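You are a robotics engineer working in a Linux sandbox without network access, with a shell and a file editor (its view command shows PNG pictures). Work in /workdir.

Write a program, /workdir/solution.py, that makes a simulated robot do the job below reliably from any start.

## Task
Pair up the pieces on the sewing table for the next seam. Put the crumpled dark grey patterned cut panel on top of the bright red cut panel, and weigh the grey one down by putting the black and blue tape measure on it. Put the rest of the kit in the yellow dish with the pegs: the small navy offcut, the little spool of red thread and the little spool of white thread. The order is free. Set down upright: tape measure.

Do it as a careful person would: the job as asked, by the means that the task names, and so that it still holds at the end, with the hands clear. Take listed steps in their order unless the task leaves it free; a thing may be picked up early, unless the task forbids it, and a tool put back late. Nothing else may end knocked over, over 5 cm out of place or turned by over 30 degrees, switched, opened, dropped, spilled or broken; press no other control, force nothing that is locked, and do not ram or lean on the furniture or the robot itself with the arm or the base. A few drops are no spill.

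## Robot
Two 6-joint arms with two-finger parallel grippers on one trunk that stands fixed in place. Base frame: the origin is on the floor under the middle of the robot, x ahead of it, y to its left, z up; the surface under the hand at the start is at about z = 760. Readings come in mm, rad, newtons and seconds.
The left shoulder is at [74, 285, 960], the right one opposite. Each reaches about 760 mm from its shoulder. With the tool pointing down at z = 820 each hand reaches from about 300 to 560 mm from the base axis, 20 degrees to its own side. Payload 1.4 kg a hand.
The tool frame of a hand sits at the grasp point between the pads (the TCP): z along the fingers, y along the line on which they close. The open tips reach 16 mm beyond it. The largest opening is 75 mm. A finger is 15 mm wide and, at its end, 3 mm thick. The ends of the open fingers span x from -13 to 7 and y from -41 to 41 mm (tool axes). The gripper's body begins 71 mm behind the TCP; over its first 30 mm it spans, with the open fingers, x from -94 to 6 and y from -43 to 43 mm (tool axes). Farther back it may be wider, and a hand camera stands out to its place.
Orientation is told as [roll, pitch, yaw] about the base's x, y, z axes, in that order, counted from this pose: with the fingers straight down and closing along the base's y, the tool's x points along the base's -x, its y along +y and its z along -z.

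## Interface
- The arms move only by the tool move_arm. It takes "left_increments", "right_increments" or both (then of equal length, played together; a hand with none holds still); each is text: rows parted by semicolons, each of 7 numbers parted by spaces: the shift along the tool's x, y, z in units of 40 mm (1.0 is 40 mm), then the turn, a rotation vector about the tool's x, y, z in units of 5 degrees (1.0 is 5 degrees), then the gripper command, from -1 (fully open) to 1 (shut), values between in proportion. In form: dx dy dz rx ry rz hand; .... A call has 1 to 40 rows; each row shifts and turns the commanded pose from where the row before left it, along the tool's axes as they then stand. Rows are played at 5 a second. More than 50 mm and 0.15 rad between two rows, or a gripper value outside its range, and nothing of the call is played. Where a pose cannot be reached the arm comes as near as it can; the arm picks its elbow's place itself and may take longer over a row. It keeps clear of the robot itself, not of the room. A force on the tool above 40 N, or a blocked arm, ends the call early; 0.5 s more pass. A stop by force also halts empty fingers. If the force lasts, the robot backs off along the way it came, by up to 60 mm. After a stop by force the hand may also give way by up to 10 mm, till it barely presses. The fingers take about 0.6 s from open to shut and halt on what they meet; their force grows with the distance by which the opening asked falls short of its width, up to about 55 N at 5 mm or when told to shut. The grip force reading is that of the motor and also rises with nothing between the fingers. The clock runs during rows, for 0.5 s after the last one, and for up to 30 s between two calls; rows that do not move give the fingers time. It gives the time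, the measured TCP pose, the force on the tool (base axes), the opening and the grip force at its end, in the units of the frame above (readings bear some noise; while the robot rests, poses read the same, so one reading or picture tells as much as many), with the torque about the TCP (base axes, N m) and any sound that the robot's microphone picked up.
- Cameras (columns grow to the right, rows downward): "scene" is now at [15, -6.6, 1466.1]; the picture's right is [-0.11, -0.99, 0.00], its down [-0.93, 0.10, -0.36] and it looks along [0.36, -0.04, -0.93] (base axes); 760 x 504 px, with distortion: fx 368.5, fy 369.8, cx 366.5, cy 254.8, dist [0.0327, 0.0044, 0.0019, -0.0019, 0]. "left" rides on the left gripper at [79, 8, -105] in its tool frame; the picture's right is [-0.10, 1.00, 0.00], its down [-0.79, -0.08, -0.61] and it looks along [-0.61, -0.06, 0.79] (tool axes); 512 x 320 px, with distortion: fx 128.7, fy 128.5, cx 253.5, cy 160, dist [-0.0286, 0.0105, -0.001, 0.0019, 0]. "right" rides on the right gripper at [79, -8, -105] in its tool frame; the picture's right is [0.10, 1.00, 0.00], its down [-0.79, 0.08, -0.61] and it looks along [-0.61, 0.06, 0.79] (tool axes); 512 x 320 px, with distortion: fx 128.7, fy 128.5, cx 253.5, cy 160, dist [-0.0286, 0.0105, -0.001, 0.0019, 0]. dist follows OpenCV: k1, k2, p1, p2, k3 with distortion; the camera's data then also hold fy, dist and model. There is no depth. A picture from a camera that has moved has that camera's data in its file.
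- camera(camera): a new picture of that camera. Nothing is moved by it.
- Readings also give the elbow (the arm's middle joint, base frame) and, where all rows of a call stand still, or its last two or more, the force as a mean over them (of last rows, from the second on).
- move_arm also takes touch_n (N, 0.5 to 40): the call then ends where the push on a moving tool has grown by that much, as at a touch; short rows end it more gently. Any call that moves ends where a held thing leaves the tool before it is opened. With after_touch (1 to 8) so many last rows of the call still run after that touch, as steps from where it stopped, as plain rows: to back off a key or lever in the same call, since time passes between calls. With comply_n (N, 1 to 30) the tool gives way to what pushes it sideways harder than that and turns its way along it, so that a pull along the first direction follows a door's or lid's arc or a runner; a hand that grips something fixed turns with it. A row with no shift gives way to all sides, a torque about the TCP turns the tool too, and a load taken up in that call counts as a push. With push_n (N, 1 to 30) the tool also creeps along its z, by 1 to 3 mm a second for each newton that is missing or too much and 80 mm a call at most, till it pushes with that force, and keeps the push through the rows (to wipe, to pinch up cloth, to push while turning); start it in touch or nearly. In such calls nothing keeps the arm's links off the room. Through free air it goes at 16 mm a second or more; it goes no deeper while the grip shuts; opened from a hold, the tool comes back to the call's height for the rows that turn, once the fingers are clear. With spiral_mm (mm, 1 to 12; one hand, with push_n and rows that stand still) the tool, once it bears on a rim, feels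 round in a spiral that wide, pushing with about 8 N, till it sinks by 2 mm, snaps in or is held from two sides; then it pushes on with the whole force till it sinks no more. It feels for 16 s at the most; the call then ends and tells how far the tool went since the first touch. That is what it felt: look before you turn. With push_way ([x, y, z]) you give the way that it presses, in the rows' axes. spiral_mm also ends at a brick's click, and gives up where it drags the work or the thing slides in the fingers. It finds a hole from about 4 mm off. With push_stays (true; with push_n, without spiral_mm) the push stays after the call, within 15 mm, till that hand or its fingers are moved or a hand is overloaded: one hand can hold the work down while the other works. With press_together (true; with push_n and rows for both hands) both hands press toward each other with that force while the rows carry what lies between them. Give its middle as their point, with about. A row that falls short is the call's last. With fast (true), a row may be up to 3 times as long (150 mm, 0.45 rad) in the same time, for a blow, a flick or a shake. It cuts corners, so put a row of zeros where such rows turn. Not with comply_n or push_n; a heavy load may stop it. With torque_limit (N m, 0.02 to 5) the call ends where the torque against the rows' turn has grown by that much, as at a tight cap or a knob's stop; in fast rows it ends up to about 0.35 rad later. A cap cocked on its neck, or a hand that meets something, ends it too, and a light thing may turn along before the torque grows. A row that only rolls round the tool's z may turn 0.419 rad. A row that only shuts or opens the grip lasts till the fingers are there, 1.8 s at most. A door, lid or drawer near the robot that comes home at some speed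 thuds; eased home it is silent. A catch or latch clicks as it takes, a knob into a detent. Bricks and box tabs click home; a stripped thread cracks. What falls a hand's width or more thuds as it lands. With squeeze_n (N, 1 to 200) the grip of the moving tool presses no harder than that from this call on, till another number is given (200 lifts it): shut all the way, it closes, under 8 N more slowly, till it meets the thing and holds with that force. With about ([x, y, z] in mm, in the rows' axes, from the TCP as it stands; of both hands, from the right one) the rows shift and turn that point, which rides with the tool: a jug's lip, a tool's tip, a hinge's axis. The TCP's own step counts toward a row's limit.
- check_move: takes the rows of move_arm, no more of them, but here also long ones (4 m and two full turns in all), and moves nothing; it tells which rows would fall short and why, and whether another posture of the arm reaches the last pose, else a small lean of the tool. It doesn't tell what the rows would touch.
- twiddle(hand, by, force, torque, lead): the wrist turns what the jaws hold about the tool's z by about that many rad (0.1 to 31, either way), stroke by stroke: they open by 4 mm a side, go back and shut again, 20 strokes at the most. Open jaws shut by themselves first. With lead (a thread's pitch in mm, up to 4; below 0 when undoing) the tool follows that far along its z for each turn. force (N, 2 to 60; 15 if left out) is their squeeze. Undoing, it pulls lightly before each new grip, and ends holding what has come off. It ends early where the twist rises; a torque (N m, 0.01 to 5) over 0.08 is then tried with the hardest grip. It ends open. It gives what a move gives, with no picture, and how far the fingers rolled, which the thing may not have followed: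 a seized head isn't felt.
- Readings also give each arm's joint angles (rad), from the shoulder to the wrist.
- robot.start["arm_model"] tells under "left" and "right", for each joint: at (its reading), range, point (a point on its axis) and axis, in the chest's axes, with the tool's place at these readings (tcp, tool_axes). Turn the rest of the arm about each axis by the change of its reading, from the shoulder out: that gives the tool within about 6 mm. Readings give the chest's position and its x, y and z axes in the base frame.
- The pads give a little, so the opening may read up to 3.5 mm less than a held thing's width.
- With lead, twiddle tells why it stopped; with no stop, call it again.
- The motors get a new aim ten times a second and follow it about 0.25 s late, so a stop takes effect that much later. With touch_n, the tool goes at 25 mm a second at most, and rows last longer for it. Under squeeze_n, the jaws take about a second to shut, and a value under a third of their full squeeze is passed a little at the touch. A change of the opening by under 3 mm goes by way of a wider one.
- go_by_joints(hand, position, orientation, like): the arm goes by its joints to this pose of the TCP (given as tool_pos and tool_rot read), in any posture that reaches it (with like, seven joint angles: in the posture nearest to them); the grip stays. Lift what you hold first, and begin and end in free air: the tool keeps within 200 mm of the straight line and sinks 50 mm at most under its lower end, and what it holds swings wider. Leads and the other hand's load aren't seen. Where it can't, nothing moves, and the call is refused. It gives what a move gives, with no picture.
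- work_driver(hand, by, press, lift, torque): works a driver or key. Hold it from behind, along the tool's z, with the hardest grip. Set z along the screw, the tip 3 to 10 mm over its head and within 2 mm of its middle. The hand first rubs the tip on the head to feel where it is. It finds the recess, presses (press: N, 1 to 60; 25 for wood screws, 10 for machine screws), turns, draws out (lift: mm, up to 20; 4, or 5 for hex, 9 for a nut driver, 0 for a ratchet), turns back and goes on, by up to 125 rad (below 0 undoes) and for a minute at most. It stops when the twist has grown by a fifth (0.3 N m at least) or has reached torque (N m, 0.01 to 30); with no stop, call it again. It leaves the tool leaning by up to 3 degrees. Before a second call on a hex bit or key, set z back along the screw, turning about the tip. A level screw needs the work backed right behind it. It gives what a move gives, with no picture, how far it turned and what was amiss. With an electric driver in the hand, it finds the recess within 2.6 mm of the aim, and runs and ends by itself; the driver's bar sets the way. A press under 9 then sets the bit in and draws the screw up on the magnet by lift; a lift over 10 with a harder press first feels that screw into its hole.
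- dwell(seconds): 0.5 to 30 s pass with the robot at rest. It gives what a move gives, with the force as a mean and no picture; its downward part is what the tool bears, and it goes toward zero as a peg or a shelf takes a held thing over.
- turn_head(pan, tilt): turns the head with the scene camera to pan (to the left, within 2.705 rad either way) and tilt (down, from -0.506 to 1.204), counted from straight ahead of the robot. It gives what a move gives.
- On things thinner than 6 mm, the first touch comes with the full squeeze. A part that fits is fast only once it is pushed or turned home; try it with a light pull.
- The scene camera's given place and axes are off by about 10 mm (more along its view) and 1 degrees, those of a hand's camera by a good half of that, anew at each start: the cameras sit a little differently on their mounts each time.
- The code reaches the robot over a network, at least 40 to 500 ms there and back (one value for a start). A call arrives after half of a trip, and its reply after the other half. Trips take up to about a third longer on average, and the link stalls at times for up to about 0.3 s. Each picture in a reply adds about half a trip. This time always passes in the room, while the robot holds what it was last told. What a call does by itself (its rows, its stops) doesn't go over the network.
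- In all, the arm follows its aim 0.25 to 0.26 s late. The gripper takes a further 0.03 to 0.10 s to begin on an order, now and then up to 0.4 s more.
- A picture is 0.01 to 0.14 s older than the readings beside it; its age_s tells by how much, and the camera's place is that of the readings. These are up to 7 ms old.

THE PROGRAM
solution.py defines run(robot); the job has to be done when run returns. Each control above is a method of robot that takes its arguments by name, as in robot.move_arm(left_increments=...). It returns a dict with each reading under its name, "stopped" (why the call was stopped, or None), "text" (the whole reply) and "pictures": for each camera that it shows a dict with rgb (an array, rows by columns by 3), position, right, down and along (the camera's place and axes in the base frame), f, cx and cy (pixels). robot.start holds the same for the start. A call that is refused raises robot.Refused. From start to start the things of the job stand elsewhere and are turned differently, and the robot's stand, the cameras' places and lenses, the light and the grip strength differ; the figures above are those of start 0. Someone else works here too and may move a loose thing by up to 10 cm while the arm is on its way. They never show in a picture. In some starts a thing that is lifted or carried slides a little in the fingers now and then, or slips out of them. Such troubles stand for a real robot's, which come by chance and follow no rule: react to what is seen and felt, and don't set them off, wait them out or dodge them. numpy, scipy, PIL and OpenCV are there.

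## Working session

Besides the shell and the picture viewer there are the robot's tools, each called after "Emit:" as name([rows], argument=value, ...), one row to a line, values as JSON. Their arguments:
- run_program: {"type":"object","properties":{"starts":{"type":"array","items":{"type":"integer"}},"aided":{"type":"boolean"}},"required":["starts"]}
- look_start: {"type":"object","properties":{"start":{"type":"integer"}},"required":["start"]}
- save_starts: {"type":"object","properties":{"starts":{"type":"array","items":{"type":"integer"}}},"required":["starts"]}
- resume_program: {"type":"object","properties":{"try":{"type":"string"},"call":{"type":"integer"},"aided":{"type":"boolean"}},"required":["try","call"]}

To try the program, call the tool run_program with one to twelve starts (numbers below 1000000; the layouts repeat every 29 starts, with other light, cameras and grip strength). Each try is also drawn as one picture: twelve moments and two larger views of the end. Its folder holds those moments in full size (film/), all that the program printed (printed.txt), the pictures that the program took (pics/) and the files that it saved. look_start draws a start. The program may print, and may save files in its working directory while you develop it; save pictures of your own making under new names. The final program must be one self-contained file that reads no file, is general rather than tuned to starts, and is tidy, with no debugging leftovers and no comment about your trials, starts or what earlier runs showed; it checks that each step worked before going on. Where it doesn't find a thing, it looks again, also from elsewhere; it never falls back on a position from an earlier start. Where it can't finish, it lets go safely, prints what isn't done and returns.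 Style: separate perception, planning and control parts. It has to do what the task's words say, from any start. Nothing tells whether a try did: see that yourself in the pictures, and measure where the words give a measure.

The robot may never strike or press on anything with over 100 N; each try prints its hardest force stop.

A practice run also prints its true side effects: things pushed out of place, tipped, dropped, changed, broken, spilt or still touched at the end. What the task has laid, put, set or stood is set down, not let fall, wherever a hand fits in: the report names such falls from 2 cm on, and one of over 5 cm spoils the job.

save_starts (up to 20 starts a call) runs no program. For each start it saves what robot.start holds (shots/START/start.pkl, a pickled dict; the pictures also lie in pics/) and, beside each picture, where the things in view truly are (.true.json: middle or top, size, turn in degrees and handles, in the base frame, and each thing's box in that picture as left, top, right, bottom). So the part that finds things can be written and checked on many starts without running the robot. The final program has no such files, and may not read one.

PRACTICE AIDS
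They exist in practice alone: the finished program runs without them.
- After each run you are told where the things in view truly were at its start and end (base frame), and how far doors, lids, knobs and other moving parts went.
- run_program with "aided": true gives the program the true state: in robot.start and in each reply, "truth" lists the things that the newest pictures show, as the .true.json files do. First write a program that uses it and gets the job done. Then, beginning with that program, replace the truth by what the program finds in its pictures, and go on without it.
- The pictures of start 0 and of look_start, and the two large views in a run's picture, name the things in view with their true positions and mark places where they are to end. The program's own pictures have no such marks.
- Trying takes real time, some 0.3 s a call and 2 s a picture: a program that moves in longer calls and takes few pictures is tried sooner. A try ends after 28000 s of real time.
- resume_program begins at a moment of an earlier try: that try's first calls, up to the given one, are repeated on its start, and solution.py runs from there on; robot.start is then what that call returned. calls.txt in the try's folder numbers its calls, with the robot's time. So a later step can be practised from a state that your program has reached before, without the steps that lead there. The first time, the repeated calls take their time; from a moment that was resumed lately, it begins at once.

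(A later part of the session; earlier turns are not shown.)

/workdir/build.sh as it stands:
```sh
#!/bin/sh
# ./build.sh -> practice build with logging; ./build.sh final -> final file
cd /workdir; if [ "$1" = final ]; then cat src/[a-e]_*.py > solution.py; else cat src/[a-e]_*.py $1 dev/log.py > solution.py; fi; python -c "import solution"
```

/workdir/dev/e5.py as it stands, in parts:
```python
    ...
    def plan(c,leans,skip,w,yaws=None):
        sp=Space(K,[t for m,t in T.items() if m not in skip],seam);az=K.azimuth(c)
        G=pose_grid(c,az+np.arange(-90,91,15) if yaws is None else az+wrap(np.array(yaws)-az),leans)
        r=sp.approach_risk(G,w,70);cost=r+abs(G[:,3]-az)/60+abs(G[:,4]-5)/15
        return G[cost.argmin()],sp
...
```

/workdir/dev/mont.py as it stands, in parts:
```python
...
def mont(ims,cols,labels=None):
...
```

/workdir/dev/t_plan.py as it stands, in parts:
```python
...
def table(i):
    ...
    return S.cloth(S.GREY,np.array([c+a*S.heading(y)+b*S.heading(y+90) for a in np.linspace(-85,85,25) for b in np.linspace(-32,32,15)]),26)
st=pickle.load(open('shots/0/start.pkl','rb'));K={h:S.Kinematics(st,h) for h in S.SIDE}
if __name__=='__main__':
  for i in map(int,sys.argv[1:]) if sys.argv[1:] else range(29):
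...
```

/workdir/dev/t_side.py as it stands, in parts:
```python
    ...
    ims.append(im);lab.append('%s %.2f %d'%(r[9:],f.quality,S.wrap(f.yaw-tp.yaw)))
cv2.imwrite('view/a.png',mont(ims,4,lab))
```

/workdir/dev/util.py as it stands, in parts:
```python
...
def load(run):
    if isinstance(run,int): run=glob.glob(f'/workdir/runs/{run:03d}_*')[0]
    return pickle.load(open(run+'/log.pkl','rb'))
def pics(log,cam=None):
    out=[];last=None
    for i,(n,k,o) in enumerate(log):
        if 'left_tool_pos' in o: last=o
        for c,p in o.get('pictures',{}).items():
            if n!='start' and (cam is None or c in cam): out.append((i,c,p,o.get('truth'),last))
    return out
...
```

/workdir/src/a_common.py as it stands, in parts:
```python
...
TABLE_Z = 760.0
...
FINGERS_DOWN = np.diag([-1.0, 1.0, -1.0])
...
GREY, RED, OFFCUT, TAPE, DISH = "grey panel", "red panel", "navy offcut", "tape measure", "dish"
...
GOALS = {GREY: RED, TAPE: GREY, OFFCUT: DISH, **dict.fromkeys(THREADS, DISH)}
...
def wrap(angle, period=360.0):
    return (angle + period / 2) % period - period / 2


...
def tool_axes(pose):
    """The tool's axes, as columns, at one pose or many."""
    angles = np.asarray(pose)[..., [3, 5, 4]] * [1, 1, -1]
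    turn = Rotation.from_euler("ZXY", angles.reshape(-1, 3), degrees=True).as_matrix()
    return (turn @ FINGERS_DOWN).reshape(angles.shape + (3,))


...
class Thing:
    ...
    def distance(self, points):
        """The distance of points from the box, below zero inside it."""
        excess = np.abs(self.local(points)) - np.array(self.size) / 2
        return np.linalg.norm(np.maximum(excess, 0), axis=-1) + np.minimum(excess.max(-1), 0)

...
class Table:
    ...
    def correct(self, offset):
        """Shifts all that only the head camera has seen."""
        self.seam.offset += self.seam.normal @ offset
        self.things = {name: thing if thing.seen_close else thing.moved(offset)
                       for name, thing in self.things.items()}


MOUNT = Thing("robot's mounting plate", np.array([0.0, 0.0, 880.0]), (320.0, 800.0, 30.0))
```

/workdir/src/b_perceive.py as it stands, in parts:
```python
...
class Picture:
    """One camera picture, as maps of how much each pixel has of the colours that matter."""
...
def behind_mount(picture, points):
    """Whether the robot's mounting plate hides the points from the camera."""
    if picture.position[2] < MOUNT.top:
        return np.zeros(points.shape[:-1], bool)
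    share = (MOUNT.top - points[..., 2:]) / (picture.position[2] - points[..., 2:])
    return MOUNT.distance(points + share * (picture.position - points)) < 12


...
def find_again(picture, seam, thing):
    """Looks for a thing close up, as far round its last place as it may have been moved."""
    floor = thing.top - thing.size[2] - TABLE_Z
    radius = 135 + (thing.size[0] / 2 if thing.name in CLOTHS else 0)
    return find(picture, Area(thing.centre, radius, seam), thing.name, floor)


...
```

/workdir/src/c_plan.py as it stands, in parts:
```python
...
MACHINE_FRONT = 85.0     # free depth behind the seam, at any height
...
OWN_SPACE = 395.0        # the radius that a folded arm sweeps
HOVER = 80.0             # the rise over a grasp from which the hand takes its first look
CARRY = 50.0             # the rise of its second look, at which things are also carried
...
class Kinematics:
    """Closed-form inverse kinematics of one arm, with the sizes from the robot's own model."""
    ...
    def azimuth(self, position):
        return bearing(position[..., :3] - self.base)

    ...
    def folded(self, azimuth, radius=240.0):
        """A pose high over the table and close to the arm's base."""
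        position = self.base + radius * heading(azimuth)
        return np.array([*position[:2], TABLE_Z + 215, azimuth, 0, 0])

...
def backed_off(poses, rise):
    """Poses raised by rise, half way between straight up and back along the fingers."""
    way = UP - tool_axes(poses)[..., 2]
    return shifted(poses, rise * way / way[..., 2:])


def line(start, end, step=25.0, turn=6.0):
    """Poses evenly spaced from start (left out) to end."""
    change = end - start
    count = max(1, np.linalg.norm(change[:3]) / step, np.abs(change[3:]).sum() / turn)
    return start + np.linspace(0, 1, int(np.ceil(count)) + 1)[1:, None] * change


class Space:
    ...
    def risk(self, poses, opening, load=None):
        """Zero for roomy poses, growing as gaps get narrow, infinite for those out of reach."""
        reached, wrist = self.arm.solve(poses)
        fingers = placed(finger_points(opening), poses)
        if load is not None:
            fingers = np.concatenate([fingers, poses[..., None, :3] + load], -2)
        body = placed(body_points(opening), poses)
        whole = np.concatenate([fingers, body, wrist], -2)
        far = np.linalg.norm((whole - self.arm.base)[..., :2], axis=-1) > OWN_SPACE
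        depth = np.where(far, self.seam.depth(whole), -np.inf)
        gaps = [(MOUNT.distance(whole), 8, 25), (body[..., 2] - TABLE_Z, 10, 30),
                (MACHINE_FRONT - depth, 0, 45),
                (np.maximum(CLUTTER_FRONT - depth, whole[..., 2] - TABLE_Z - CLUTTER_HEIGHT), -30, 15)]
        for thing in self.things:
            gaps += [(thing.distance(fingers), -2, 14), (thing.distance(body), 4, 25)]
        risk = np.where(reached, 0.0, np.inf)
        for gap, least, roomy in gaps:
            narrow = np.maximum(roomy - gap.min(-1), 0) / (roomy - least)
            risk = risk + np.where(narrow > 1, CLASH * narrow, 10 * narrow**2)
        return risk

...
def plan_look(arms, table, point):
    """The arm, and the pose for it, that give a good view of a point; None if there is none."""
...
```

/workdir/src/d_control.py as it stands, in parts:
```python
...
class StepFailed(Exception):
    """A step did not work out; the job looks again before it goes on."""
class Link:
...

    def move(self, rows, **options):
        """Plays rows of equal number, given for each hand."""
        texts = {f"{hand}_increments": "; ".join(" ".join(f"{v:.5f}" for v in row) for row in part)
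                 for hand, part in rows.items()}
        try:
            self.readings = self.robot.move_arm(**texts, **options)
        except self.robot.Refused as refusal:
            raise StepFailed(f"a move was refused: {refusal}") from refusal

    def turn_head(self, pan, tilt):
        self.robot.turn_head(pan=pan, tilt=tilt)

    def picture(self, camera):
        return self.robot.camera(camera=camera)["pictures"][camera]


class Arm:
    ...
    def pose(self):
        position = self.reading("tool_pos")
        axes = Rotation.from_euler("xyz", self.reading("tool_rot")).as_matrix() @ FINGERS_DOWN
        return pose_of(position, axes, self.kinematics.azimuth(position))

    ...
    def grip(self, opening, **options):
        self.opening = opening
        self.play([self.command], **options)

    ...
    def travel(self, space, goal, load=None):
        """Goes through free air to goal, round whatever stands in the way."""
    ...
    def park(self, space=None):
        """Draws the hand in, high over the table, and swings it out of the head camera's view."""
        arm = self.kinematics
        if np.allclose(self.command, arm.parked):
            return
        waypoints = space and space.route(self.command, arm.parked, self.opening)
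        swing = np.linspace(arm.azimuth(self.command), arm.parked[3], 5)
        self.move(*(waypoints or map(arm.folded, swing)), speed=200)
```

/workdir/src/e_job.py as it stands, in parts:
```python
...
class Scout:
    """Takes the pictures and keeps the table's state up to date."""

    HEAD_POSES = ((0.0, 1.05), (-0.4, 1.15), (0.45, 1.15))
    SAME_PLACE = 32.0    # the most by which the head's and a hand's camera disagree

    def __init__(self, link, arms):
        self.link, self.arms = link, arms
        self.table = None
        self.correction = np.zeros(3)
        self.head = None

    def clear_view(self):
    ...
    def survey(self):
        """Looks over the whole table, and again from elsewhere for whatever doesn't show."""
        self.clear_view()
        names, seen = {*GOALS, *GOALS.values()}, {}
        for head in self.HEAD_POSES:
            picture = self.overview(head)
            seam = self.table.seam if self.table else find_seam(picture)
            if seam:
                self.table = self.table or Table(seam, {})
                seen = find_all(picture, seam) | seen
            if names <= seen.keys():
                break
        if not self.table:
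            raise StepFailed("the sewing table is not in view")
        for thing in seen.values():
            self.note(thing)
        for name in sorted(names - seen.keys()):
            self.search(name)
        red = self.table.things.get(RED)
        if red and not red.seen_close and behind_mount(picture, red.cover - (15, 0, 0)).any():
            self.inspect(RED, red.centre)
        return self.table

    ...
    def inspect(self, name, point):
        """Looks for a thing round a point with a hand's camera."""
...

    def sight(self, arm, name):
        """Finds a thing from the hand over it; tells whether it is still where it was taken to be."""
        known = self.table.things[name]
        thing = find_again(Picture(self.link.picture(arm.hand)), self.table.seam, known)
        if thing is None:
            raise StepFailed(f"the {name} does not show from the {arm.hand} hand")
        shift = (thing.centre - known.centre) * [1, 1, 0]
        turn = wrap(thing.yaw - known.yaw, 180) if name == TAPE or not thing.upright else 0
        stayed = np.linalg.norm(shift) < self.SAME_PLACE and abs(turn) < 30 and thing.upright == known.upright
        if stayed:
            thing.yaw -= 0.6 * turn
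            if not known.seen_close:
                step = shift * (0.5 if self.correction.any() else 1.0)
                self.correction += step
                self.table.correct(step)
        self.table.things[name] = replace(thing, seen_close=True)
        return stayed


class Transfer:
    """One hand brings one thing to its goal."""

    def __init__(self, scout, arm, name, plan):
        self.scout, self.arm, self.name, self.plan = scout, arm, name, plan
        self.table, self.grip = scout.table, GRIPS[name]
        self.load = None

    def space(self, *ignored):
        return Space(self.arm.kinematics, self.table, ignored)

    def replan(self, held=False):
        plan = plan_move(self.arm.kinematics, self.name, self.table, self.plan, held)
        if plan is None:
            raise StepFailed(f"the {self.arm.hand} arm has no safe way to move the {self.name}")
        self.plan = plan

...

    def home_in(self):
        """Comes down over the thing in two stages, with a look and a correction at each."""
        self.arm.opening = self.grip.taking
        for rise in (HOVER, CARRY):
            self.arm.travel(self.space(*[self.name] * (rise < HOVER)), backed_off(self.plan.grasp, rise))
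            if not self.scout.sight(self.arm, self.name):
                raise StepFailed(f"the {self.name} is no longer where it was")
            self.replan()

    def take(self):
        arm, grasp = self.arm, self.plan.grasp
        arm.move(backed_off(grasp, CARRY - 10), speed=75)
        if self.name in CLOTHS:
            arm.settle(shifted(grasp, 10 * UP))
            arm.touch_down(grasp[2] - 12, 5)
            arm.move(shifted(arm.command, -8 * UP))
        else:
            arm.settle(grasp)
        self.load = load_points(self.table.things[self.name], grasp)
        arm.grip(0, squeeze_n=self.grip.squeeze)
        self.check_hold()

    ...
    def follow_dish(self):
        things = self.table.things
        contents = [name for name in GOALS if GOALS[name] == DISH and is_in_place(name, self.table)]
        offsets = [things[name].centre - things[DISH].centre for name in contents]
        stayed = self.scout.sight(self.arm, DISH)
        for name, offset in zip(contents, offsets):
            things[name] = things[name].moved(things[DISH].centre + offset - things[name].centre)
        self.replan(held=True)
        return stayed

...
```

```bash
cd /workdir && head -32 runs/009_start1/trace.txt | cut -c1-520; echo; head -8 runs/009_start7/trace.txt | cut -c1-520; rm -f view/a.png; python - <<'E'
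from dev.util import *
import dev.S as S
P=pics(load('runs/009_start7'));ims=[]
for k in (0,1):
    p=P[k][2];ims+= [bgr(p)[:320,:512],np.uint8(255*S.Picture(p).maps['grey'])[:320,:512,None].repeat(3,2)]
cv2.imwrite('view/a.png',mont(ims,2))
E
```

```text
1   l [101.7 536.4 975.   80.    0.    0. ] [-0.8 -3.4  0.7] [ 1.7  0.  -0.8] 74.9
2   r [ 101.7 -536.4  975.   -80.     0.     0. ] [-0.5  0.7 -1.1] [-1.2  2.2 -2.3] 74.9
4 SURVEY [0. 0. 0.] dish [ 303.3 -262.8  772.5] y90 q0.87; navy offcut [ 301.1 -127.6  763. ] y180 q1.00 68x52; tape measure [ 466.1 -158.1  792.5] y280 q0.58; red spool [ 485.9 -324.3  781.5] y0 q0.93; white spool [ 503.1 -269.7  781.5] y0 q0.68; red panel [342.1  84.7 777. ] y14 q1.00 203x182; grey panel [583.8 199.7 773. ] y180 q1.00 162x74
4 STEP grey panel Plan(hand='left', grasp=array([547.5, 198.5, 776. ,   0. ,  40. ,   0. ]), release=array([311. , 115.8, 795. , -45. ,  15. ,   0. ]), cost=np.float64(5.270130518765651))
5   l [518.4 198.5 856.    0.   40.    0. ] [-2.9  3.3  0.9] [-5.4  1.1  0.8] 42.0
6 SIGHT grey panel [561.1 187.4 773. ] y0 q1.00 146x76
7   l [508.8 191.6 826.   -0.   40.    0. ] [1.6 0.7 6.8] [0.6 0.6 2.8] 42.0
8 SIGHT grey panel [559.7 187.1 773. ] y180 q1.00 146x74
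9   l [509.7 191.2 816.    0.   40.    0. ] [1.3 0.9 5.7] [-0.9  0.3  1.3] 42.0
10   l [524.3 191.2 786.    0.   40.    0. ] [-2.6 -0.4  1.3] [-3.7  0.7  2.4] 42.0
11   l [526.6 191.6 784.8   0.   40.    0. ] [-2.7 -0.4  1.2] [-3.4  1.2  2. ] 42.0
12   l [526.6 191.6 779.8   0.   40.    0. ] [-2.3 -0.2  2.2] [-5.   0.4  3.2] 42.0
13   l [526.6 191.6 774.8   0.   40.    0. ] [ 0.  -0.9  4.3] [-2.4  0.8  1.8] 42.0
14   l [526.6 191.6 769.8   0.   40.    0. ] [ 3.5 -1.6  8.5] [-2.4 -0.1  4. ] 42.0
15   l [526.6 191.6 761.8   0.   40.    0. ] [ 8.8 -2.9 16.1] [-4.4  0.2  5.1] 42.0
16   l [526.6 191.6 761.8   0.   40.    0. ] [11.2 -3.  15.9] [-1.6  0.4  4.9] 2.1
17   l [439.4 201.2 941.    0.   40.    0. ] [-1.1  0.8 -7.3] [ 0.1  1.5 -2.8] 2.1
18   l [332.5  49.9 945.  -60.   15.    0. ] [1.3 1.7 0.4] [-5.   5.3 -2.3] 2.1
19   l [297.5 110.5 795.  -60.   15.    0. ] [ 1.2 -0.8  0.3] [ 2.5 -1.5 -0.8] 2.1
20   l [297.5 110.5 795.  -60.   15.    0. ] [ 1.3 -1.   0.3] [ 1.3 -1.1 -0.4] 42.0
21   l [292.2 119.6 875.  -60.   15.    0. ] [-1.8  0.7 -4.6] [-0.7  0.5 -2.2] 42.0
22 TEXT None | ["left hand out of reach, approached as far as the arm can: row 8 (row 8: the arm would meet the robot's body; short by 21.0 mm and 0.105 rad)", "left joints allow a turn about the tool's z of: [2.269, -2.269]"]
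22   l [230.  258.7 909.1 -13.5  10.3  -0.2] [0. 0. 0.] [ 1.8 -1.6  0.7] 42.0
22 SURVEY [-22.7 -12.3   0. ] dish [ 280.6 -275.   772.5] y90 q0.87; navy offcut [ 278.5 -139.8  763. ] y180 q1.00 68x52; tape measure [ 443.4 -170.3  792.5] y280 q0.58; red spool [ 463.2 -336.5  781.5] y0 q0.93; white spool [ 480.4 -281.9  781.5] y0 q0.68; red panel [319.5  72.4 777. ] y14 q1.00 203x182
23 TEXT None | ["left hand out of reach, approached as far as the arm can: row 1 (row 1: the arm would meet the robot's body; short by 21.0 mm and 0.122 rad)", "left joints allow a turn about the tool's z of: [2.269, -2.269]"]
23   l [230.  258.7 909.1 -13.5  10.3  -0.2] [0. 0. 0.] [ 2.9 -0.4  1.2] 42.0
23 SURVEY [-22.7 -12.3   0. ] dish [ 280.6 -275.   772.5] y90 q0.87; navy offcut [ 278.5 -139.8  763. ] y180 q1.00 68x52; tape measure [ 443.4 -170.3  792.5] y280 q0.58; red spool [ 463.2 -336.5  781.5] y0 q0.93; white spool [ 480.4 -281.9  781.5] y0 q0.68; red panel [319.5  72.4 777. ] y14 q1.00 203x182
24 TEXT None | ["left hand out of reach, approached as far as the arm can: row 1 (row 1: the arm would meet the robot's body; short by 22.0 mm and 0.122 rad)", "left joints allow a turn about the tool's z of: [2.269, -2.269]"]
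24   l [230.  258.8 909.1 -13.5  10.3  -0.2] [0. 0. 0.] [ 1.9 -1.4  1. ] 42.0
24 SURVEY [-22.7 -12.3   0. ] dish [ 280.6 -275.   772.5] y90 q0.87; navy offcut [ 278.5 -139.8  763. ] y180 q1.00 68x52; tape measure [ 443.4 -170.3  792.5] y280 q0.58; red spool [ 463.2 -336.5  781.5] y0 q0.93; white spool [ 480.4 -281.9  781.5] y0 q0.68; red panel [319.5  72.4 777. ] y14 q1.00 203x182
25 TEXT None | ["left hand out of reach, approached as far as the arm can: row 1 (row 1: the arm would meet the robot's body; short by 23.0 mm and 0.122 rad)", "left joints allow a turn about the tool's z of: [2.269, -2.269]"]
25   l [229.9 258.8 909.  -13.5  10.3  -0.2] [0. 0. 0.] [ 1.8 -1.1  0.2] 42.0

1   l [101.7 536.5 975.   80.    0.    0. ] [-1.1 -2.6 -0.3] [-1.3 -4.4 -2.3] 75.1
2   r [ 101.7 -536.3  975.   -80.     0.     0. ] [ 0.2  3.3 -0.5] [ 0.4  4.8 -2.8] 75.1
4 SURVEY [0. 0. 0.] dish [ 341.  -420.   772.5] y90 q0.77; navy offcut [ 302.4 -120.4  763. ] y180 q1.00 68x54; tape measure [ 462.8 -215.9  792.5] y240 q0.61; red spool [ 482.2 -357.   781.5] y0 q1.04; white spool [ 415.  -612.6  781.5] y0 q1.14; red panel [344.9  95.  777. ] y13 q1.00 205x185; grey panel [588.8 209.9 773. ] y180 q1.00 162x74
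4 STEP grey panel Plan(hand='left', grasp=array([552.2, 208.9, 776. ,   0. ,  40. ,   0. ]), release=array([313.8, 126.1, 795. , -45. ,  15. ,   0. ]), cost=np.float64(5.424158933903386))
5   l [523.1 208.9 856.    0.   40.    0. ] [-2.6  2.6  3.9] [-5.7  1.   0.8] 42.2
6 SIGHT grey panel [589.4 177.1 773. ] y0 q1.00 168x86
7   l [516.2 208.9 875.    0.   40.    0. ] [-0.8  1.8 -4.8] [ 1.4 -0.7 -2.5] 42.2
8   l [516.2 208.9 875.    0.   40.    0. ] [-0.8  1.8 -4.9] [ 1.4 -0.6 -1.8] 42.2
```

View /workdir/view/a.png

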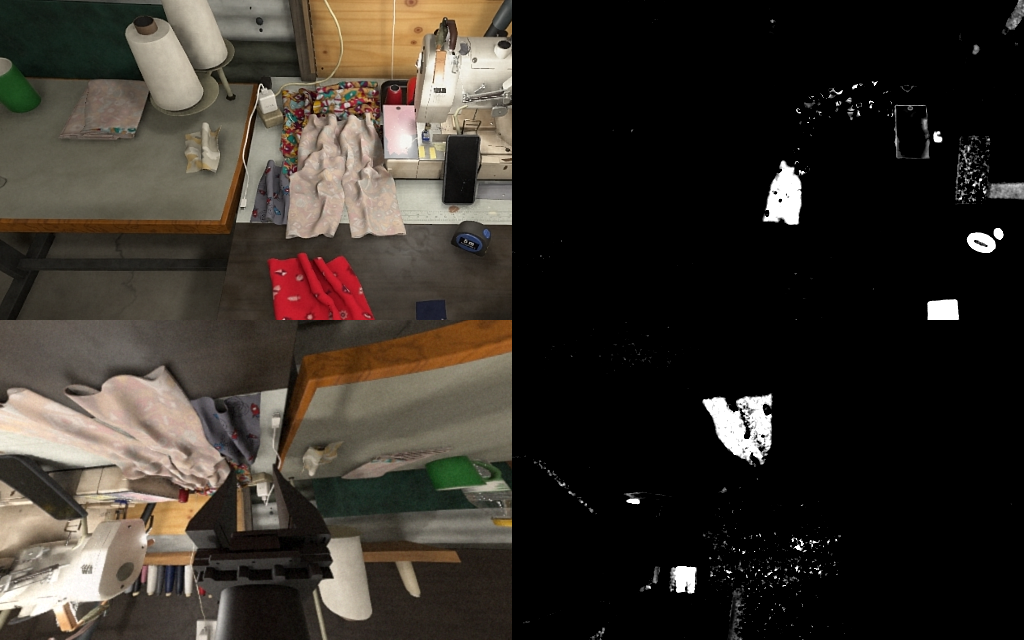

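```bash
cd /workdir && ls runs/009_start1/film; python -c "
import cv2
im=cv2.imread('runs/009_start1/film.png');print(im.shape);h=im.shape[0];cv2.imwrite('view/a.png',im[int(h*.58):])"
```

```text
00_0s.png
01_6s.png
02_12s.png
03_23s.png
04_28s.png
05_34s.png
06_46s.png
07_52s.png
08_57s.png
09_63s.png
10_75s.png
11_77s.png
(1000, 1280, 3)
```

View /workdir/view/a.png

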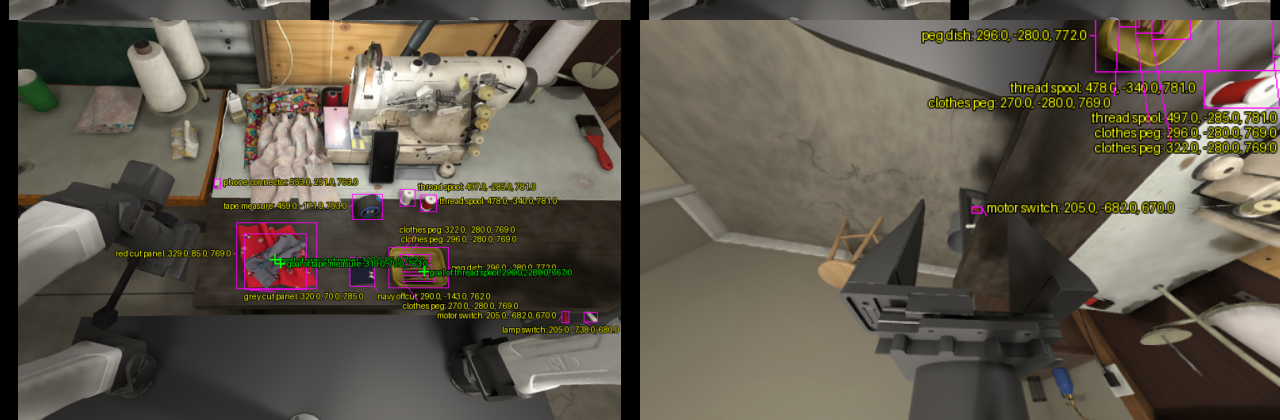

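```bash
cd /workdir && head -c 900 runs/003_start17/printed.txt; python - <<'E'
import dev.S as S,pickle
print(S.Kinematics(pickle.load(open('shots/0/start.pkl','rb')),'left').base)
s=open('src/c_plan.py').read()
s=s.replace('''        far = np.linalg.norm((whole - self.arm.base)[..., :2], axis=-1) > OWN_SPACE
        depth = np.where(far, self.seam.depth(whole), -np.inf)
        gaps = [(MOUNT.distance(whole), 8, 25), (body[..., 2] - TABLE_Z, 10, 30),
                (MACHINE_FRONT - depth, 0, 45),
''','''        from_base = np.linalg.norm((whole - self.arm.base)[..., :2], axis=-1)
        depth = np.where(from_base > OWN_SPACE, self.seam.depth(whole), -np.inf)
        gaps = [(MOUNT.distance(whole), 8, 25), (from_base - SHOULDER_RADIUS, 0, 25),
                (body[..., 2] - TABLE_Z, 10, 30), (MACHINE_FRONT - depth, 0, 45),
''')
s=s.replace('''HOVER = 80.0 ''','''SHOULDER_RADIUS = 95.0
HOVER = 80.0 ''')
open('src/c_plan.py','w').write(s)

s=open('src/d_control.py').read()
s=s.replace('''    def turn_head(self''','''    def move_by_joints(self, hand, pose):
        angles = Rotation.from_matrix(tool_axes(pose) @ FINGERS_DOWN).as_euler("xyz")
        self.call(self.robot.go_by_joints, hand=hand, position=pose[:3].tolist(), orientation=angles.tolist())

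    def turn_head(self''')
s=s.replace('''        try:
            self.readings = self.robot.move_arm(**texts, **options)
        except self.robot.Refused as refusal:
            raise StepFailed(f"a move was refused: {refusal}") from refusal
''','''        self.call(self.robot.move_arm, **texts, **options)
''')
s=s.replace('''    def move(self, rows, **options):''','''    def call(self, control, **arguments):
        try:
            self.readings = control(**arguments)
        except self.robot.Refused as refusal:
            raise StepFailed(f"a move was refused: {refusal}") from refusal

    def move(self, rows, **options):''')
s=s.replace('''        self.move(*(waypoints or map(arm.folded, swing)), speed=200)
''','''        try:
            self.move(*(waypoints or map(arm.folded, swing)), speed=200)
        except StepFailed:
            if not self.link.readings["stopped"]:
                self.link.move_by_joints(self.hand, arm.folded(arm.azimuth(self.command)))
                self.command = arm.folded(arm.azimuth(self.command))
            raise
''')
open('src/d_control.py','w').write(s)

s=open('src/e_job.py').read()
s=s.replace('SAME_PLACE = 32.0','SAME_PLACE = 38.0')
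s=s.replace('''        red = self.table.things.get(RED)
        if red and not red.seen_close and behind_mount(picture, red.cover - (15, 0, 0)).any():
            self.inspect(RED, red.centre)
''','')
a=s.index('    def sight(');b=s.index('class Transfer')
s=s[:a]+'''    def sight(self, arm, name):
        """Finds a thing from the hand over it; tells by how much it is off from where it was taken to be."""
        known = self.table.things[name]
        thing = find_again(Picture(self.link.picture(arm.hand)), self.table.seam, known)
        if thing is None:
            raise StepFailed(f"the {name} does not show from the {arm.hand} hand")
        shift = (thing.centre - known.centre) * [1, 1, 0]
        turn = wrap(thing.yaw - known.yaw, 180) if name == TAPE or not thing.upright else 0
        if abs(turn) > 30 or thing.upright != known.upright:
            shift = np.full(3, np.inf)
        if np.linalg.norm(shift) < self.SAME_PLACE:
            thing.yaw -= 0.6 * turn
            if not known.seen_close and name != GREY and np.allclose(thing.size, known.size, rtol=0.15):
                self.recalibrate(shift)
        self.table.things[name] = replace(thing, seen_close=True)
        return np.linalg.norm(shift)

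    def recalibrate(self, shift):
        """Brings the head camera's places toward those that the hands' cameras give."""
        step = shift * (0.5 if self.correction.any() else 1.0)
        self.correction += step
        self.table.correct(step)


'''+s[b:]
a=s.index('    def home_in(');b=s.index('    def take(')
s=s[:a]+'''    def view_goal(self):
        view = plan_look([self.arm.kinematics], self.table, self.table.things[GOALS[self.name]].centre)
        if view:
            self.arm.travel(self.space(), view[1])
            self.scout.sight(self.arm, GOALS[self.name])
            self.plan = None
            self.replan()

    def home_in(self):
        """Comes down over the thing in two stages; at each it looks and corrects till it is in line."""
        self.arm.opening = self.grip.taking
        if self.name == GREY:
            self.view_goal()
        for rise, tolerance in ((HOVER, 25), (CARRY, 15)):
            for _ in range(3):
                self.arm.travel(self.space(), backed_off(self.plan.grasp, rise))
                off = self.scout.sight(self.arm, self.name)
                self.replan()
                if off < tolerance:
                    break
            else:
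                raise StepFailed(f"the {self.name} does not stay in one place")

'''+s[b:]
s=s.replace('''        stayed = self.scout.sight(self.arm, DISH)''','''        off = self.scout.sight(self.arm, DISH)''').replace('''        self.replan(held=True)
        return stayed''','''        self.replan(held=True)
        return off < 25''')
open('src/e_job.py','w').write(s)
E
./build.sh
```

```text
[ 59.8 300.  960. ]head: cannot open 'runs/003_start17/printed.txt' for reading: No such file or directory
```

Emit:
run_program(starts=[7,17,21], aided=true)

```text
start 7: the program ran to its end; ended at 215 s after 124 calls; force stops 0; side effects: none; picture: runs/010_start7/film.png
truly, at the start (base frame, mm): grey cut panel middle [582.0, 181.0, 769.0], its own corners [[505.0, 232.0, 760.0], [500.0, 130.0, 760.0], [653.0, 134.0, 760.0], [665.0, 215.0, 761.0]], 59% lying open; red cut panel middle [332.0, 80.0, 770.0], its own corners [[247.0, 133.0, 760.0], [263.0, -43.0, 760.0], [423.0, 29.0, 761.0], [416.0, 162.0, 760.0]], 55% lying open; tape measure middle [452.0, -235.0, 793.0], turned -116.0 degrees; navy offcut middle [290.0, -143.0, 762.0], its own corners [[252.0, -114.0, 760.0], [258.0, -173.0, 762.0], [327.0, -173.0, 760.0], [321.0, -115.0, 767.0]], 100% lying open; peg dish middle [335.0, -444.0, 772.0], turned -90.0 degrees; thread spool middle [471.0, -376.0, 781.0], turned 74.0 degrees; thread spool middle [407.0, -636.0, 781.0], turned 147.0 degrees; clothes peg middle [309.0, -444.0, 769.0], turned -90.0 degrees; clothes peg middle [335.0, -444.0, 769.0], turned -90.0 degrees; clothes peg middle [361.0, -444.0, 769.0], turned -90.0 degrees; middle needle tension knob middle [608.0, -425.0, 979.0], turned to 90.0 degrees (shut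 0.0, open 180.0); left needle tension knob middle [608.0, -403.0, 1031.0], turned to 90.0 degrees (shut 0.0, open 180.0); right needle tension knob middle [614.0, -445.0, 936.0], turned to 90.0 degrees (shut 0.0, open 180.0); spreader tension knob middle [613.0, -458.0, 889.0], turned to 90.0 degrees (shut 0.0, open 180.0); looper tension knob middle [604.0, -465.0, 851.0], turned to 90.0 degrees (shut 0.0, open 180.0); looper cover door middle [626.0, -346.0, 812.0], turned to -0.0 degrees (shut 0.0, open 80.0)
truly, at the end (base frame, mm): grey cut panel middle [327.0, 90.0, 775.0], its own corners [[303.0, 163.0, 770.0], [265.0, 68.0, 805.0], [356.0, 37.0, 785.0], [400.0, 67.0, 775.0]], 37% lying open; red cut panel middle [331.0, 83.0, 766.0], its own corners [[248.0, 134.0, 760.0], [259.0, -39.0, 761.0], [426.0, 23.0, 760.0], [417.0, 162.0, 760.0]], 58% lying open; tape measure middle [333.0, 99.0, 797.0], turned -114.0 degrees; navy offcut middle [339.0, -444.0, 776.0], its own corners [[294.0, -430.0, 775.0], [319.0, -482.0, 777.0], [382.0, -459.0, 770.0], [359.0, -406.0, 778.0]], 100% lying open; peg dish middle [335.0, -444.0, 772.0], turned -90.0 degrees; thread spool middle [326.0, -424.0, 796.0], turned 46.0 degrees; thread spool middle [349.0, -475.0, 796.0], turned 144.0 degrees; clothes peg middle [309.0, -444.0, 769.0], turned -90.0 degrees; clothes peg middle [335.0, -444.0, 769.0], turned -90.0 degrees; clothes peg middle [361.0, -444.0, 769.0], turned -90.0 degrees; motor switch middle [205.0, -682.0, 670.0], turned to -0.0 degrees (shut 0.0, open 44.0)
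truly, parts that move: middle needle tension knob turns from 0 (shut) to 180 (open) degrees: 90 at the start, 90 to 90 on the way, 90 at the end; left needle tension knob turns from 0 (shut) to 180 (open) degrees: 90 at the start, 90 to 90 on the way, 90 at the end; right needle tension knob turns from 0 (shut) to 180 (open) degrees: 90 at the start, 90 to 90 on the way, 90 at the end; spreader tension knob turns from 0 (shut) to 180 (open) degrees: 90 at the start, 90 to 90 on the way, 90 at the end; looper tension knob turns from 0 (shut) to 180 (open) degrees: 90 at the start, 90 to 90 on the way, 90 at the end; looper cover door turns from 0 (shut) to 80 (open) degrees: -0 at the start, -0 to -0 on the way, -0 at the end; motor switch turns from 0 (shut) to 44 (open) degrees: -0 at the start, -0 to -0 on the way, -0 at the end; lamp switch turns from 0 (shut) to 44 (open) degrees: 44 at the start, 44 to 44 on the way, 44 at the end
real 451

start 17: the program ran to its end; ended at 400 s after 165 calls; force stops 0; side effects: none; picture: runs/010_start17/film.png
truly, at the start (base frame, mm): grey cut panel middle [318.0, 504.0, 769.0], its own corners [[228.0, 485.0, 760.0], [297.0, 411.0, 760.0], [403.0, 521.0, 760.0], [353.0, 587.0, 761.0]], 59% lying open; red cut panel middle [214.0, 256.0, 770.0], its own corners [[116.0, 233.0, 760.0], [251.0, 120.0, 760.0], [314.0, 284.0, 761.0], [215.0, 374.0, 760.0]], 55% lying open; tape measure middle [514.0, 165.0, 793.0], turned -76.0 degrees; navy offcut middle [342.0, 69.0, 762.0], its own corners [[294.0, 62.0, 760.0], [340.0, 25.0, 762.0], [389.0, 74.0, 760.0], [344.0, 110.0, 767.0]], 100% lying open; peg dish middle [538.0, -64.0, 772.0], turned -45.0 degrees; thread spool middle [483.0, 87.0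, 781.0], turned 112.0 degrees; thread spool middle [626.0, -157.0, 781.0], turned 102.0 degrees; pair of shorts middle [462.0, 442.0, 773.0], its own corners (two of the hem, then the upper outer ends) [[257.0, 398.0, 762.0], [446.0, 227.0, 763.0], [628.0, 517.0, 792.0], [522.0, 626.0, 778.0]], the middle of its top edge [573.0, 568.0, 768.0], 67% lying open; phone connector middle [249.0, 533.0, 763.0], turned -45.0 degrees; small printed cut panel middle [444.0, 525.0, 768.0], its own corners [[356.0, 514.0, 791.0], [421.0, 430.0, 760.0], [524.0, 544.0, 761.0], [438.0, 631.0, 773.0]], 60% lying open; needle bar middle [629.0, 344.0, 883.0], slid to 0.0 (shut 0.0, open 18.0); foot pressure knob middle [637.0, 356.0, 1074.0], turned to 90.0 degrees (shut 0.0, open 180.0); clothes peg middle [520.0, -83.0, 769.0], turned -45.0 degrees; presser foot middle [635.0, 351.0, 853.0], slid to -0.0 (shut 0.0, open 8.0); clothes peg middle [538.0, -64.0, 769.0], turned -45.0 degrees; phone middle [621.0, 235.0, 818.0], turned 135.0 degrees
truly, at the end (base frame, mm): grey cut panel middle [257.0, 266.0, 768.0], its own corners [[305.0, 323.0, 761.0], [245.0, 327.0, 790.0], [234.0, 185.0, 778.0], [269.0, 197.0, 778.0]], 38% lying open; red cut panel middle [216.0, 260.0, 768.0], its own corners [[116.0, 233.0, 760.0], [277.0, 126.0, 761.0], [323.0, 296.0, 775.0], [215.0, 374.0, 760.0]], 61% lying open; tape measure middle [256.0, 257.0, 797.0], turned -75.0 degrees; navy offcut middle [528.0, -52.0, 774.0], its own corners [[486.0, -74.0, 775.0], [542.0, -93.0, 778.0], [569.0, -31.0, 768.0], [515.0, -11.0, 770.0]], 100% lying open; peg dish middle [538.0, -64.0, 772.0], turned -45.0 degrees; thread spool middle [507.0, -59.0, 796.0], turned 112.0 degrees; thread spool middle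 [597.0, -75.0, 787.0], turned 117.0 degrees; large thread cone middle [272.0, 700.0, 1004.0], turned -45.0 degrees; phone connector middle [249.0, 533.0, 763.0], turned -44.0 degrees; mottled offcut middle [277.0, 718.0, 772.0], its own corners [[208.0, 696.0, 760.0], [255.0, 645.0, 766.0], [340.0, 731.0, 795.0], [274.0, 800.0, 762.0]], 54% lying open; charging cable middle [362.0, 641.0, 796.0]; large thread cone middle [374.0, 757.0, 1012.0], turned -45.0 degrees; small printed cut panel middle [443.0, 526.0, 767.0], its own corners [[336.0, 518.0, 762.0], [421.0, 430.0, 760.0], [524.0, 544.0, 761.0], [440.0, 632.0, 774.0]], 64% lying open; pair of shorts middle [462.0, 442.0, 773.0], its own corners (two of the hem, then the upper outer ends) [[256.0, 396.0, 762.0], [446.0, 227.0, 763.0], [628.0, 517.0, 792.0], [522.0, 626.0, 778.0]], the middle of its top edge [573.0, 568.0, 768.0], 68% lying open; phone charger middle [460.0, 703.0, 818.0], turned -17.0 degrees; extension socket block middle [460.0, 703.0, 774.0], turned -17.0 degrees
truly, parts that move: needle bar slides from 0 (shut) to 18 (open) mm: 0 at the start, 0 to 0 on the way, 0 at the end; foot pressure knob turns from 0 (shut) to 180 (open) degrees: 90 at the start, 90 to 90 on the way, 90 at the end; presser foot slides from 0 (shut) to 8 (open) mm: -0 at the start, -0 to -0 on the way, -0 at the end; looper cover door turns from 0 (shut) to 80 (open) degrees: -0 at the start, -0 to -0 on the way, -0 at the end; presser foot lever turns from 0 (shut) to 70 (open) degrees: -0 at the start, -0 to -0 on the way, -0 at the end; middle needle tension knob turns from 0 (shut) to 180 (open) degrees: 90 at the start, 90 to 90 on the way, 90 at the end; looper tension knob turns from 0 (shut) to 180 (open)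 degrees: 90 at the start, 90 to 90 on the way, 90 at the end; spreader tension knob turns from 0 (shut) to 180 (open) degrees: 90 at the start, 90 to 90 on the way, 90 at the end
Looking again: the tape measure does not show from the left hand
Looking again: the tape measure does not show from the left hand
Looking again: the tape measure does not show from the left hand
Looking again: the tape measure does not show from the left hand
Looking again: the tape measure does not show from the left hand
Looking again: the right arm has no safe way to move the red spool
real 667

start 21: the program ran to its end; ended at 1136 s after 407 calls; force stops 0; side effects: spool red was dropped, not set down; thread spool was let fall 5 cm into its place; picture: runs/010_start21/film.png
truly, at the start (base frame, mm): grey cut panel middle [283.0, 540.0, 769.0], its own corners [[193.0, 521.0, 760.0], [262.0, 446.0, 760.0], [367.0, 557.0, 760.0], [318.0, 622.0, 761.0]], 59% lying open; red cut panel middle [179.0, 291.0, 770.0], its own corners [[81.0, 268.0, 760.0], [216.0, 155.0, 760.0], [278.0, 320.0, 761.0], [179.0, 409.0, 760.0]], 55% lying open; tape measure middle [435.0, 100.0, 793.0], turned -33.0 degrees; navy offcut middle [307.0, 104.0, 762.0], its own corners [[259.0, 98.0, 760.0], [305.0, 61.0, 762.0], [354.0, 109.0, 760.0], [308.0, 145.0, 767.0]], 100% lying open; peg dish middle [525.0, -51.0, 772.0], turned -45.0 degrees; thread spool middle [613.0, 43.0, 781.0], turned -171.0 degrees; thread spool middle [711.0, -97.0, 781.0], turned -148.0 degrees; pair of shorts middle [427.0, 478.0, 773.0], its own corners (two of the hem, then the upper outer ends) [[222.0, 434.0, 762.0], [410.0, 262.0, 763.0], [592.0, 553.0, 792.0], [486.0, 662.0, 778.0]],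 the middle of its top edge [538.0, 604.0, 768.0], 67% lying open; needle bar middle [594.0, 379.0, 883.0], slid to 0.0 (shut 0.0, open 18.0); presser foot middle [600.0, 386.0, 853.0], slid to -0.0 (shut 0.0, open 8.0); phone middle [586.0, 270.0, 818.0], turned 135.0 degrees; clothes peg middle [507.0, -70.0, 769.0], turned -45.0 degrees; small printed cut panel middle [408.0, 561.0, 768.0], its own corners [[321.0, 550.0, 791.0], [386.0, 466.0, 760.0], [488.0, 580.0, 761.0], [402.0, 667.0, 773.0]], 60% lying open; presser foot lever middle [631.0, 447.0, 904.0], turned to -0.0 degrees (shut 0.0, open 70.0); clothes peg middle [525.0, -51.0, 769.0], turned -45.0 degrees; clothes peg middle [544.0, -33.0, 769.0], turned -45.0 degrees
truly, at the end (base frame, mm): grey cut panel middle [226.0, 282.0, 769.0], its own corners [[252.0, 355.0, 760.0], [196.0, 301.0, 765.0], [202.0, 198.0, 765.0], [224.0, 212.0, 786.0]], 38% lying open; red cut panel middle [178.0, 292.0, 767.0], its own corners [[81.0, 269.0, 760.0], [226.0, 154.0, 761.0], [284.0, 318.0, 760.0], [181.0, 410.0, 760.0]], 60% lying open; tape measure middle [235.0, 335.0, 796.0], turned 61.0 degrees; navy offcut middle [520.0, -48.0, 781.0], its own corners [[479.0, -55.0, 775.0], [517.0, -87.0, 776.0], [561.0, -34.0, 774.0], [530.0, -18.0, 774.0]], 67% lying open; peg dish middle [526.0, -52.0, 772.0], turned -45.0 degrees; thread spool middle [695.0, -106.0, 774.0], turned 5.0 degrees; thread spool middle [713.0, -98.0, 781.0], turned -149.0 degrees; phone connector middle [213.0, 569.0, 763.0], turned -45.0 degrees; large thread cone middle [237.0, 735.0, 1004.0], turned -45.0 degrees; charging cable middle [323.0, 678.0, 799.0]; mottled offcut middle [242.0, 754.0, 772.0], its own corners [[172.0, 731.0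, 760.0], [220.0, 681.0, 766.0], [305.0, 766.0, 795.0], [238.0, 836.0, 762.0]], 54% lying open; large thread cone middle [338.0, 792.0, 1012.0], turned -45.0 degrees; small printed cut panel middle [407.0, 562.0, 767.0], its own corners [[300.0, 555.0, 763.0], [386.0, 466.0, 760.0], [488.0, 580.0, 761.0], [405.0, 668.0, 774.0]], 64% lying open; pair of shorts middle [426.0, 478.0, 773.0], its own corners (two of the hem, then the upper outer ends) [[221.0, 433.0, 762.0], [410.0, 262.0, 763.0], [592.0, 553.0, 792.0], [486.0, 662.0, 778.0]], the middle of its top edge [538.0, 604.0, 768.0], 68% lying open; phone charger middle [424.0, 738.0, 818.0], turned -17.0 degrees; extension socket block middle [424.0, 738.0, 774.0], turned -17.0 degrees
truly, parts that move: needle bar slides from 0 (shut) to 18 (open) mm: 0 at the start, 0 to 0 on the way, 0 at the end; presser foot slides from 0 (shut) to 8 (open) mm: -0 at the start, -0 to -0 on the way, -0 at the end; presser foot lever turns from 0 (shut) to 70 (open) degrees: -0 at the start, -0 to -0 on the way, -0 at the end; foot pressure knob turns from 0 (shut) to 180 (open) degrees: 90 at the start, 90 to 90 on the way, 90 at the end; looper cover door turns from 0 (shut) to 80 (open) degrees: -0 at the start, -0 to -0 on the way, -0 at the end; middle needle tension knob turns from 0 (shut) to 180 (open) degrees: 90 at the start, 90 to 90 on the way, 90 at the end; right needle tension knob turns from 0 (shut) to 180 (open) degrees: 90 at the start, 90 to 90 on the way, 90 at the end; looper tension knob turns from 0 (shut) to 180 (open) degrees: 90 at the start, 90 to 90 on the way, 90 at the end
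Looking again: the tape measure does not show from the left hand
Looking again: the tape measure does not show from the left hand
Looking again: the tape measure does not show from the left hand
Looking again: the tape measure does not show from the left hand
Looking again: stopped in row 1 (left hand): the held thing left the tool; the commanded pose is now the measured one
Looking again: the white spool does not stay in one place
Looking again: the white spool does not show from the left hand
Looking again: the left arm has no safe way to move the white spool
Looking again: the white spool does not show from the left hand
Looking again: the white spool does not show from the left hand
Looking again: the white spool does not show from the left hand
Not done: the tape measure is not on the grey panel.
Not done: the red spool is not in the dish.
Not done: the white spool is not in the dish.
real 1623
```

```bash
cd /workdir && cat > dev/rep.py <<'E'
from dev.util import *
import re
def changes(L):
    last={};out={}
    for i,c,p,t,o in pics(L):
        k=0;sp=[x for x in t or [] if x['name']=='thread spool']
        for x in t or []:
            n=x['name']
            if n=='thread spool':
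                if len(sp)<2: continue
                n=['redS','whiteS'][k];k+=1
            elif n not in('tape measure','peg dish','navy offcut','grey cut panel','red cut panel'): continue
            v=np.array([*x['centre'],x.get('tilt',0)])
            if n in last and np.abs(v-last[n]).max()>3 and (c=='scene' or n=='peg dish'): out.setdefault(i,[]).append('%s %s tilt %d yaw %s'%(n[:6],[int(a) for a in v[:3]],v[3],x.get('yaw')))
            if c=='scene' or n=='peg dish': last[n]=v
    return out
if __name__=='__main__':
  for r in sorted(glob.glob('runs/'+sys.argv[1])):
    print('==',r);L=load(r);ev=[(i,' TRUE '+'; '.join(v)) for i,v in changes(L).items()]
    for l in open(r+'/trace.txt'):
        i=int(l.split()[0]);l=re.sub(r'\.\d(?=[ \],])|array|np.float64|(?<=\d)\.(?=[ \],])|(?<=\.\d\d)\d+','',l[len(str(i)):].rstrip());l=re.sub(' +',' ',l).replace(' ,',',')
        if re.match(r' (%s)'%(sys.argv[2] if sys.argv[2:] else 'STEP|SIGHT|TEXT'),l): ev.append((i,l[:330 if 'SURV' in l else 170]))
    lo,hi=map(int,sys.argv[3:5]) if sys.argv[3:] else (0,1e9)
    for i,l in sorted(ev,key=lambda e:e[0]):
        if lo<=i<=hi: print(i,l,sep='')
E
python -m dev.rep 010_start7 NONE; python -m dev.rep 010_start17;  python -m dev.rep 010_start21 'STEP|SIGHT|TEXT' 0 150; rm view/a.png; python - <<'E'
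from dev.util import *
import dev.S as S
ims=[];lab=[]
for r in ('17','21'):
  P=pics(load('runs/010_start'+r),['left'])
  for i,c,p,t,o in P[3:7]:
    ims.append(np.hstack([bgr(p)[:200,170:340],np.uint8(255*S.Picture(p).maps['blue'])[:200,170:340,None].repeat(3,2)]));lab.append(i)
cv2.imwrite('view/a.png',np.uint8(255*(mont(ims,4,lab)/255)**.7))
E
```

```text
== runs/010_start7
25 TRUE grey c [322, 83, 785] tilt 0 yaw None
50 TRUE grey c [327, 90, 775] tilt 0 yaw None; tape m [333, 99, 797] tilt 2 yaw -114.0
72 TRUE navy o [338, -443, 777] tilt 0 yaw None
93 TRUE redS [326, -424, 796] tilt 1 yaw 46.0
120 TRUE whiteS [349, -475, 796] tilt 4 yaw 144.0
== runs/010_start17
4 STEP grey panel Plan(hand='left', grasp=([268, 470, 776, 60, 10, 0 ]), release=([240, 284, 795, -90, 15, 0 ]), cost=(5.76))
6 SIGHT red panel [255 255 777 ] y90 q1.00 264x114
8 SIGHT grey panel [313 514 773 ] y45 q1.00 160x78
10 SIGHT grey panel [316 515 773 ] y45 q1.00 164x79
12 SIGHT grey panel [317 513 773 ] y45 q1.00 165x79
26 TRUE grey c [254, 266, 780] tilt 0 yaw None
26 STEP tape measure Plan(hand='left', grasp=([496, 168, 792, -79, 0, 0 ]), release=([246, 269, 800, -75, 0, 0 ]), cost=(7.65))
28 SIGHT tape measure [496 168 792] y281 q0.56
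32 STEP tape measure Plan(hand='left', grasp=([496, 169, 792, -79, 0, 0 ]), release=([246, 269, 800, -75, 0, 0 ]), cost=(7.60))
34 SIGHT tape measure [496 169 792] y281 q0.56
38 STEP tape measure Plan(hand='left', grasp=([496, 169, 792, -78, 0, 0 ]), release=([246, 269, 800, -75, 0, 0 ]), cost=(7.47))
40 SIGHT tape measure [496 169 792] y282 q0.56
44 STEP tape measure Plan(hand='left', grasp=([496, 168, 792, -79, 0, 0 ]), release=([246, 270, 800, -75, 0, 0 ]), cost=(7.60))
46 SIGHT tape measure [496 168 792] y281 q0.57
50 STEP tape measure Plan(hand='left', grasp=([496, 168, 792, -76, 0, 0 ]), release=([246, 269, 800, -75, 0, 0 ]), cost=(7.39))
52 SIGHT tape measure [496 168 792] y283 q0.56
56 STEP tape measure Plan(hand='left', grasp=([496, 169, 792, -78, 0, 0 ]), release=([246, 269, 800, -75, 0, 0 ]), cost=(7.39))
58 SIGHT tape measure [510 149 792] y282 q0.35
60 SIGHT tape measure [511 147 792] y282 q0.43
82 TRUE grey c [257, 266, 768] tilt 0 yaw None; tape m [256, 257, 797] tilt 4 yaw -75.0
82 STEP navy offcut Plan(hand='right', grasp=([343, 57, 776, 45, 5, 0 ]), release=([528, -66, 799, 45, 20, 0 ]), cost=(3.91))
84 SIGHT navy offcut [336 61 763 ] y43 q1.00 68x54
86 SIGHT navy offcut [335 61 763 ] y43 q1.00 67x54
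96 SIGHT dish [524 -69 772] y133 q0.50
103 TRUE navy o [528, -51, 776] tilt 0 yaw None
103 STEP red spool Plan(hand='right', grasp=([472, 73, 786, 45, 25, 0 ]), release=([534, -93, 801, 17, 25, 0 ]), cost=(2.45))
105 SIGHT red spool [475 78 781] y0 q0.88
107 SIGHT red spool [518 121 781] y0 q0.61
109 SIGHT red spool [536 124 774 ] y124 q0.51 LYING
113 TRUE redS [540, 145, 781] tilt 0 yaw 119.0
113 STEP red spool Plan(hand='left', grasp=([527, 136, 786, -30, 30, 0 ]), release=([502, -62, 801, -43, 30, 0 ]), cost=(4.30))
115 SIGHT red spool [553 132 781] y0 q1.01
117 SIGHT red spool [552 129 781] y0 q1.04
124 SIGHT dish [540 -74 772] y143 q0.41
133 TRUE redS [507, -59, 796] tilt 0 yaw 112.0
137 STEP white spool Plan(hand='right', grasp=([ 622, -162, 786, 15, 30, 0 ]), release=([564, -78, 801, 15, 30, 0 ]), cost=(3.56))
139 SIGHT white spool [ 612 -157 781] y0 q1.10
141 SIGHT white spool [ 608 -159 781] y0 q0.87
148 SIGHT dish [535 -72 772] y135 q0.47
161 TRUE whiteS [597, -75, 787] tilt 59 yaw 117.0
== runs/010_start21
4 STEP grey panel Plan(hand='left', grasp=([252, 515, 776, 30, 15, 0 ]), release=([233, 325, 795, -90, 15, 0 ]), cost=(8.60))
6 SIGHT red panel [198 285 777 ] y86 q1.00 233x122
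8 SIGHT grey panel [260 531 773 ] y45 q1.00 139x83
10 SIGHT grey panel [265 528 773 ] y31 q1.00 155x84
24 TRUE grey c [222, 282, 781] tilt 0 yaw None
31 STEP tape measure Plan(hand='left', grasp=([443, 110, 792, -32, 10, 0 ]), release=([230, 294, 800, -90, 10, 0 ]), cost=(8.06))
33 SIGHT tape measure [310 125 792] y28 q0.29
35 SIGHT tape measure [422 86 792] y334 q0.35
37 SIGHT tape measure [422 101 792] y331 q0.26
39 SIGHT tape measure [422 101 792] y331 q0.26
51 STEP tape measure Plan(hand='left', grasp=([443, 110, 792, -32, 10, 0 ]), release=([230, 293, 800, -90, 10, 0 ]), cost=(7.79))
53 SIGHT tape measure [427 95 792] y326 q0.41
55 SIGHT tape measure [314 132 792] y292 q0.28
57 SIGHT tape measure [314 132 792] y292 q0.28
69 STEP tape measure Plan(hand='left', grasp=([427, 94, 792, -33, 10, 0 ]), release=([227, 277, 800, -90, 10, 0 ]), cost=(16.78))
71 SIGHT tape measure [427 94 792] y326 q0.55
83 STEP tape measure Plan(hand='left', grasp=([427, 95, 792, -32, 10, 0 ]), release=([227, 277, 800, -90, 10, 0 ]), cost=(16.76))
85 SIGHT tape measure [421 99 792] y327 q0.28
87 SIGHT tape measure [421 99 792] y327 q0.28
99 STEP tape measure Plan(hand='left', grasp=([424, 96, 792, -33, -5, 0 ]), release=([211, 260, 800, 45, -5, 0 ]), cost=(19.15))
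101 SIGHT tape measure [426 95 792] y325 q0.43
103 SIGHT tape measure [428 95 792] y323 q0.45
125 TRUE grey c [226, 281, 768] tilt 0 yaw None; tape m [217, 264, 797] tilt 2 yaw 47.0
147 STEP tape measure Plan(hand='left', grasp=([208, 260, 792, 48, -20, 0 ]), release=([227, 326, 800, 60, -20, 0 ]), cost=(16.71))
149 SIGHT tape measure [213 257 792] y47 q0.43
```

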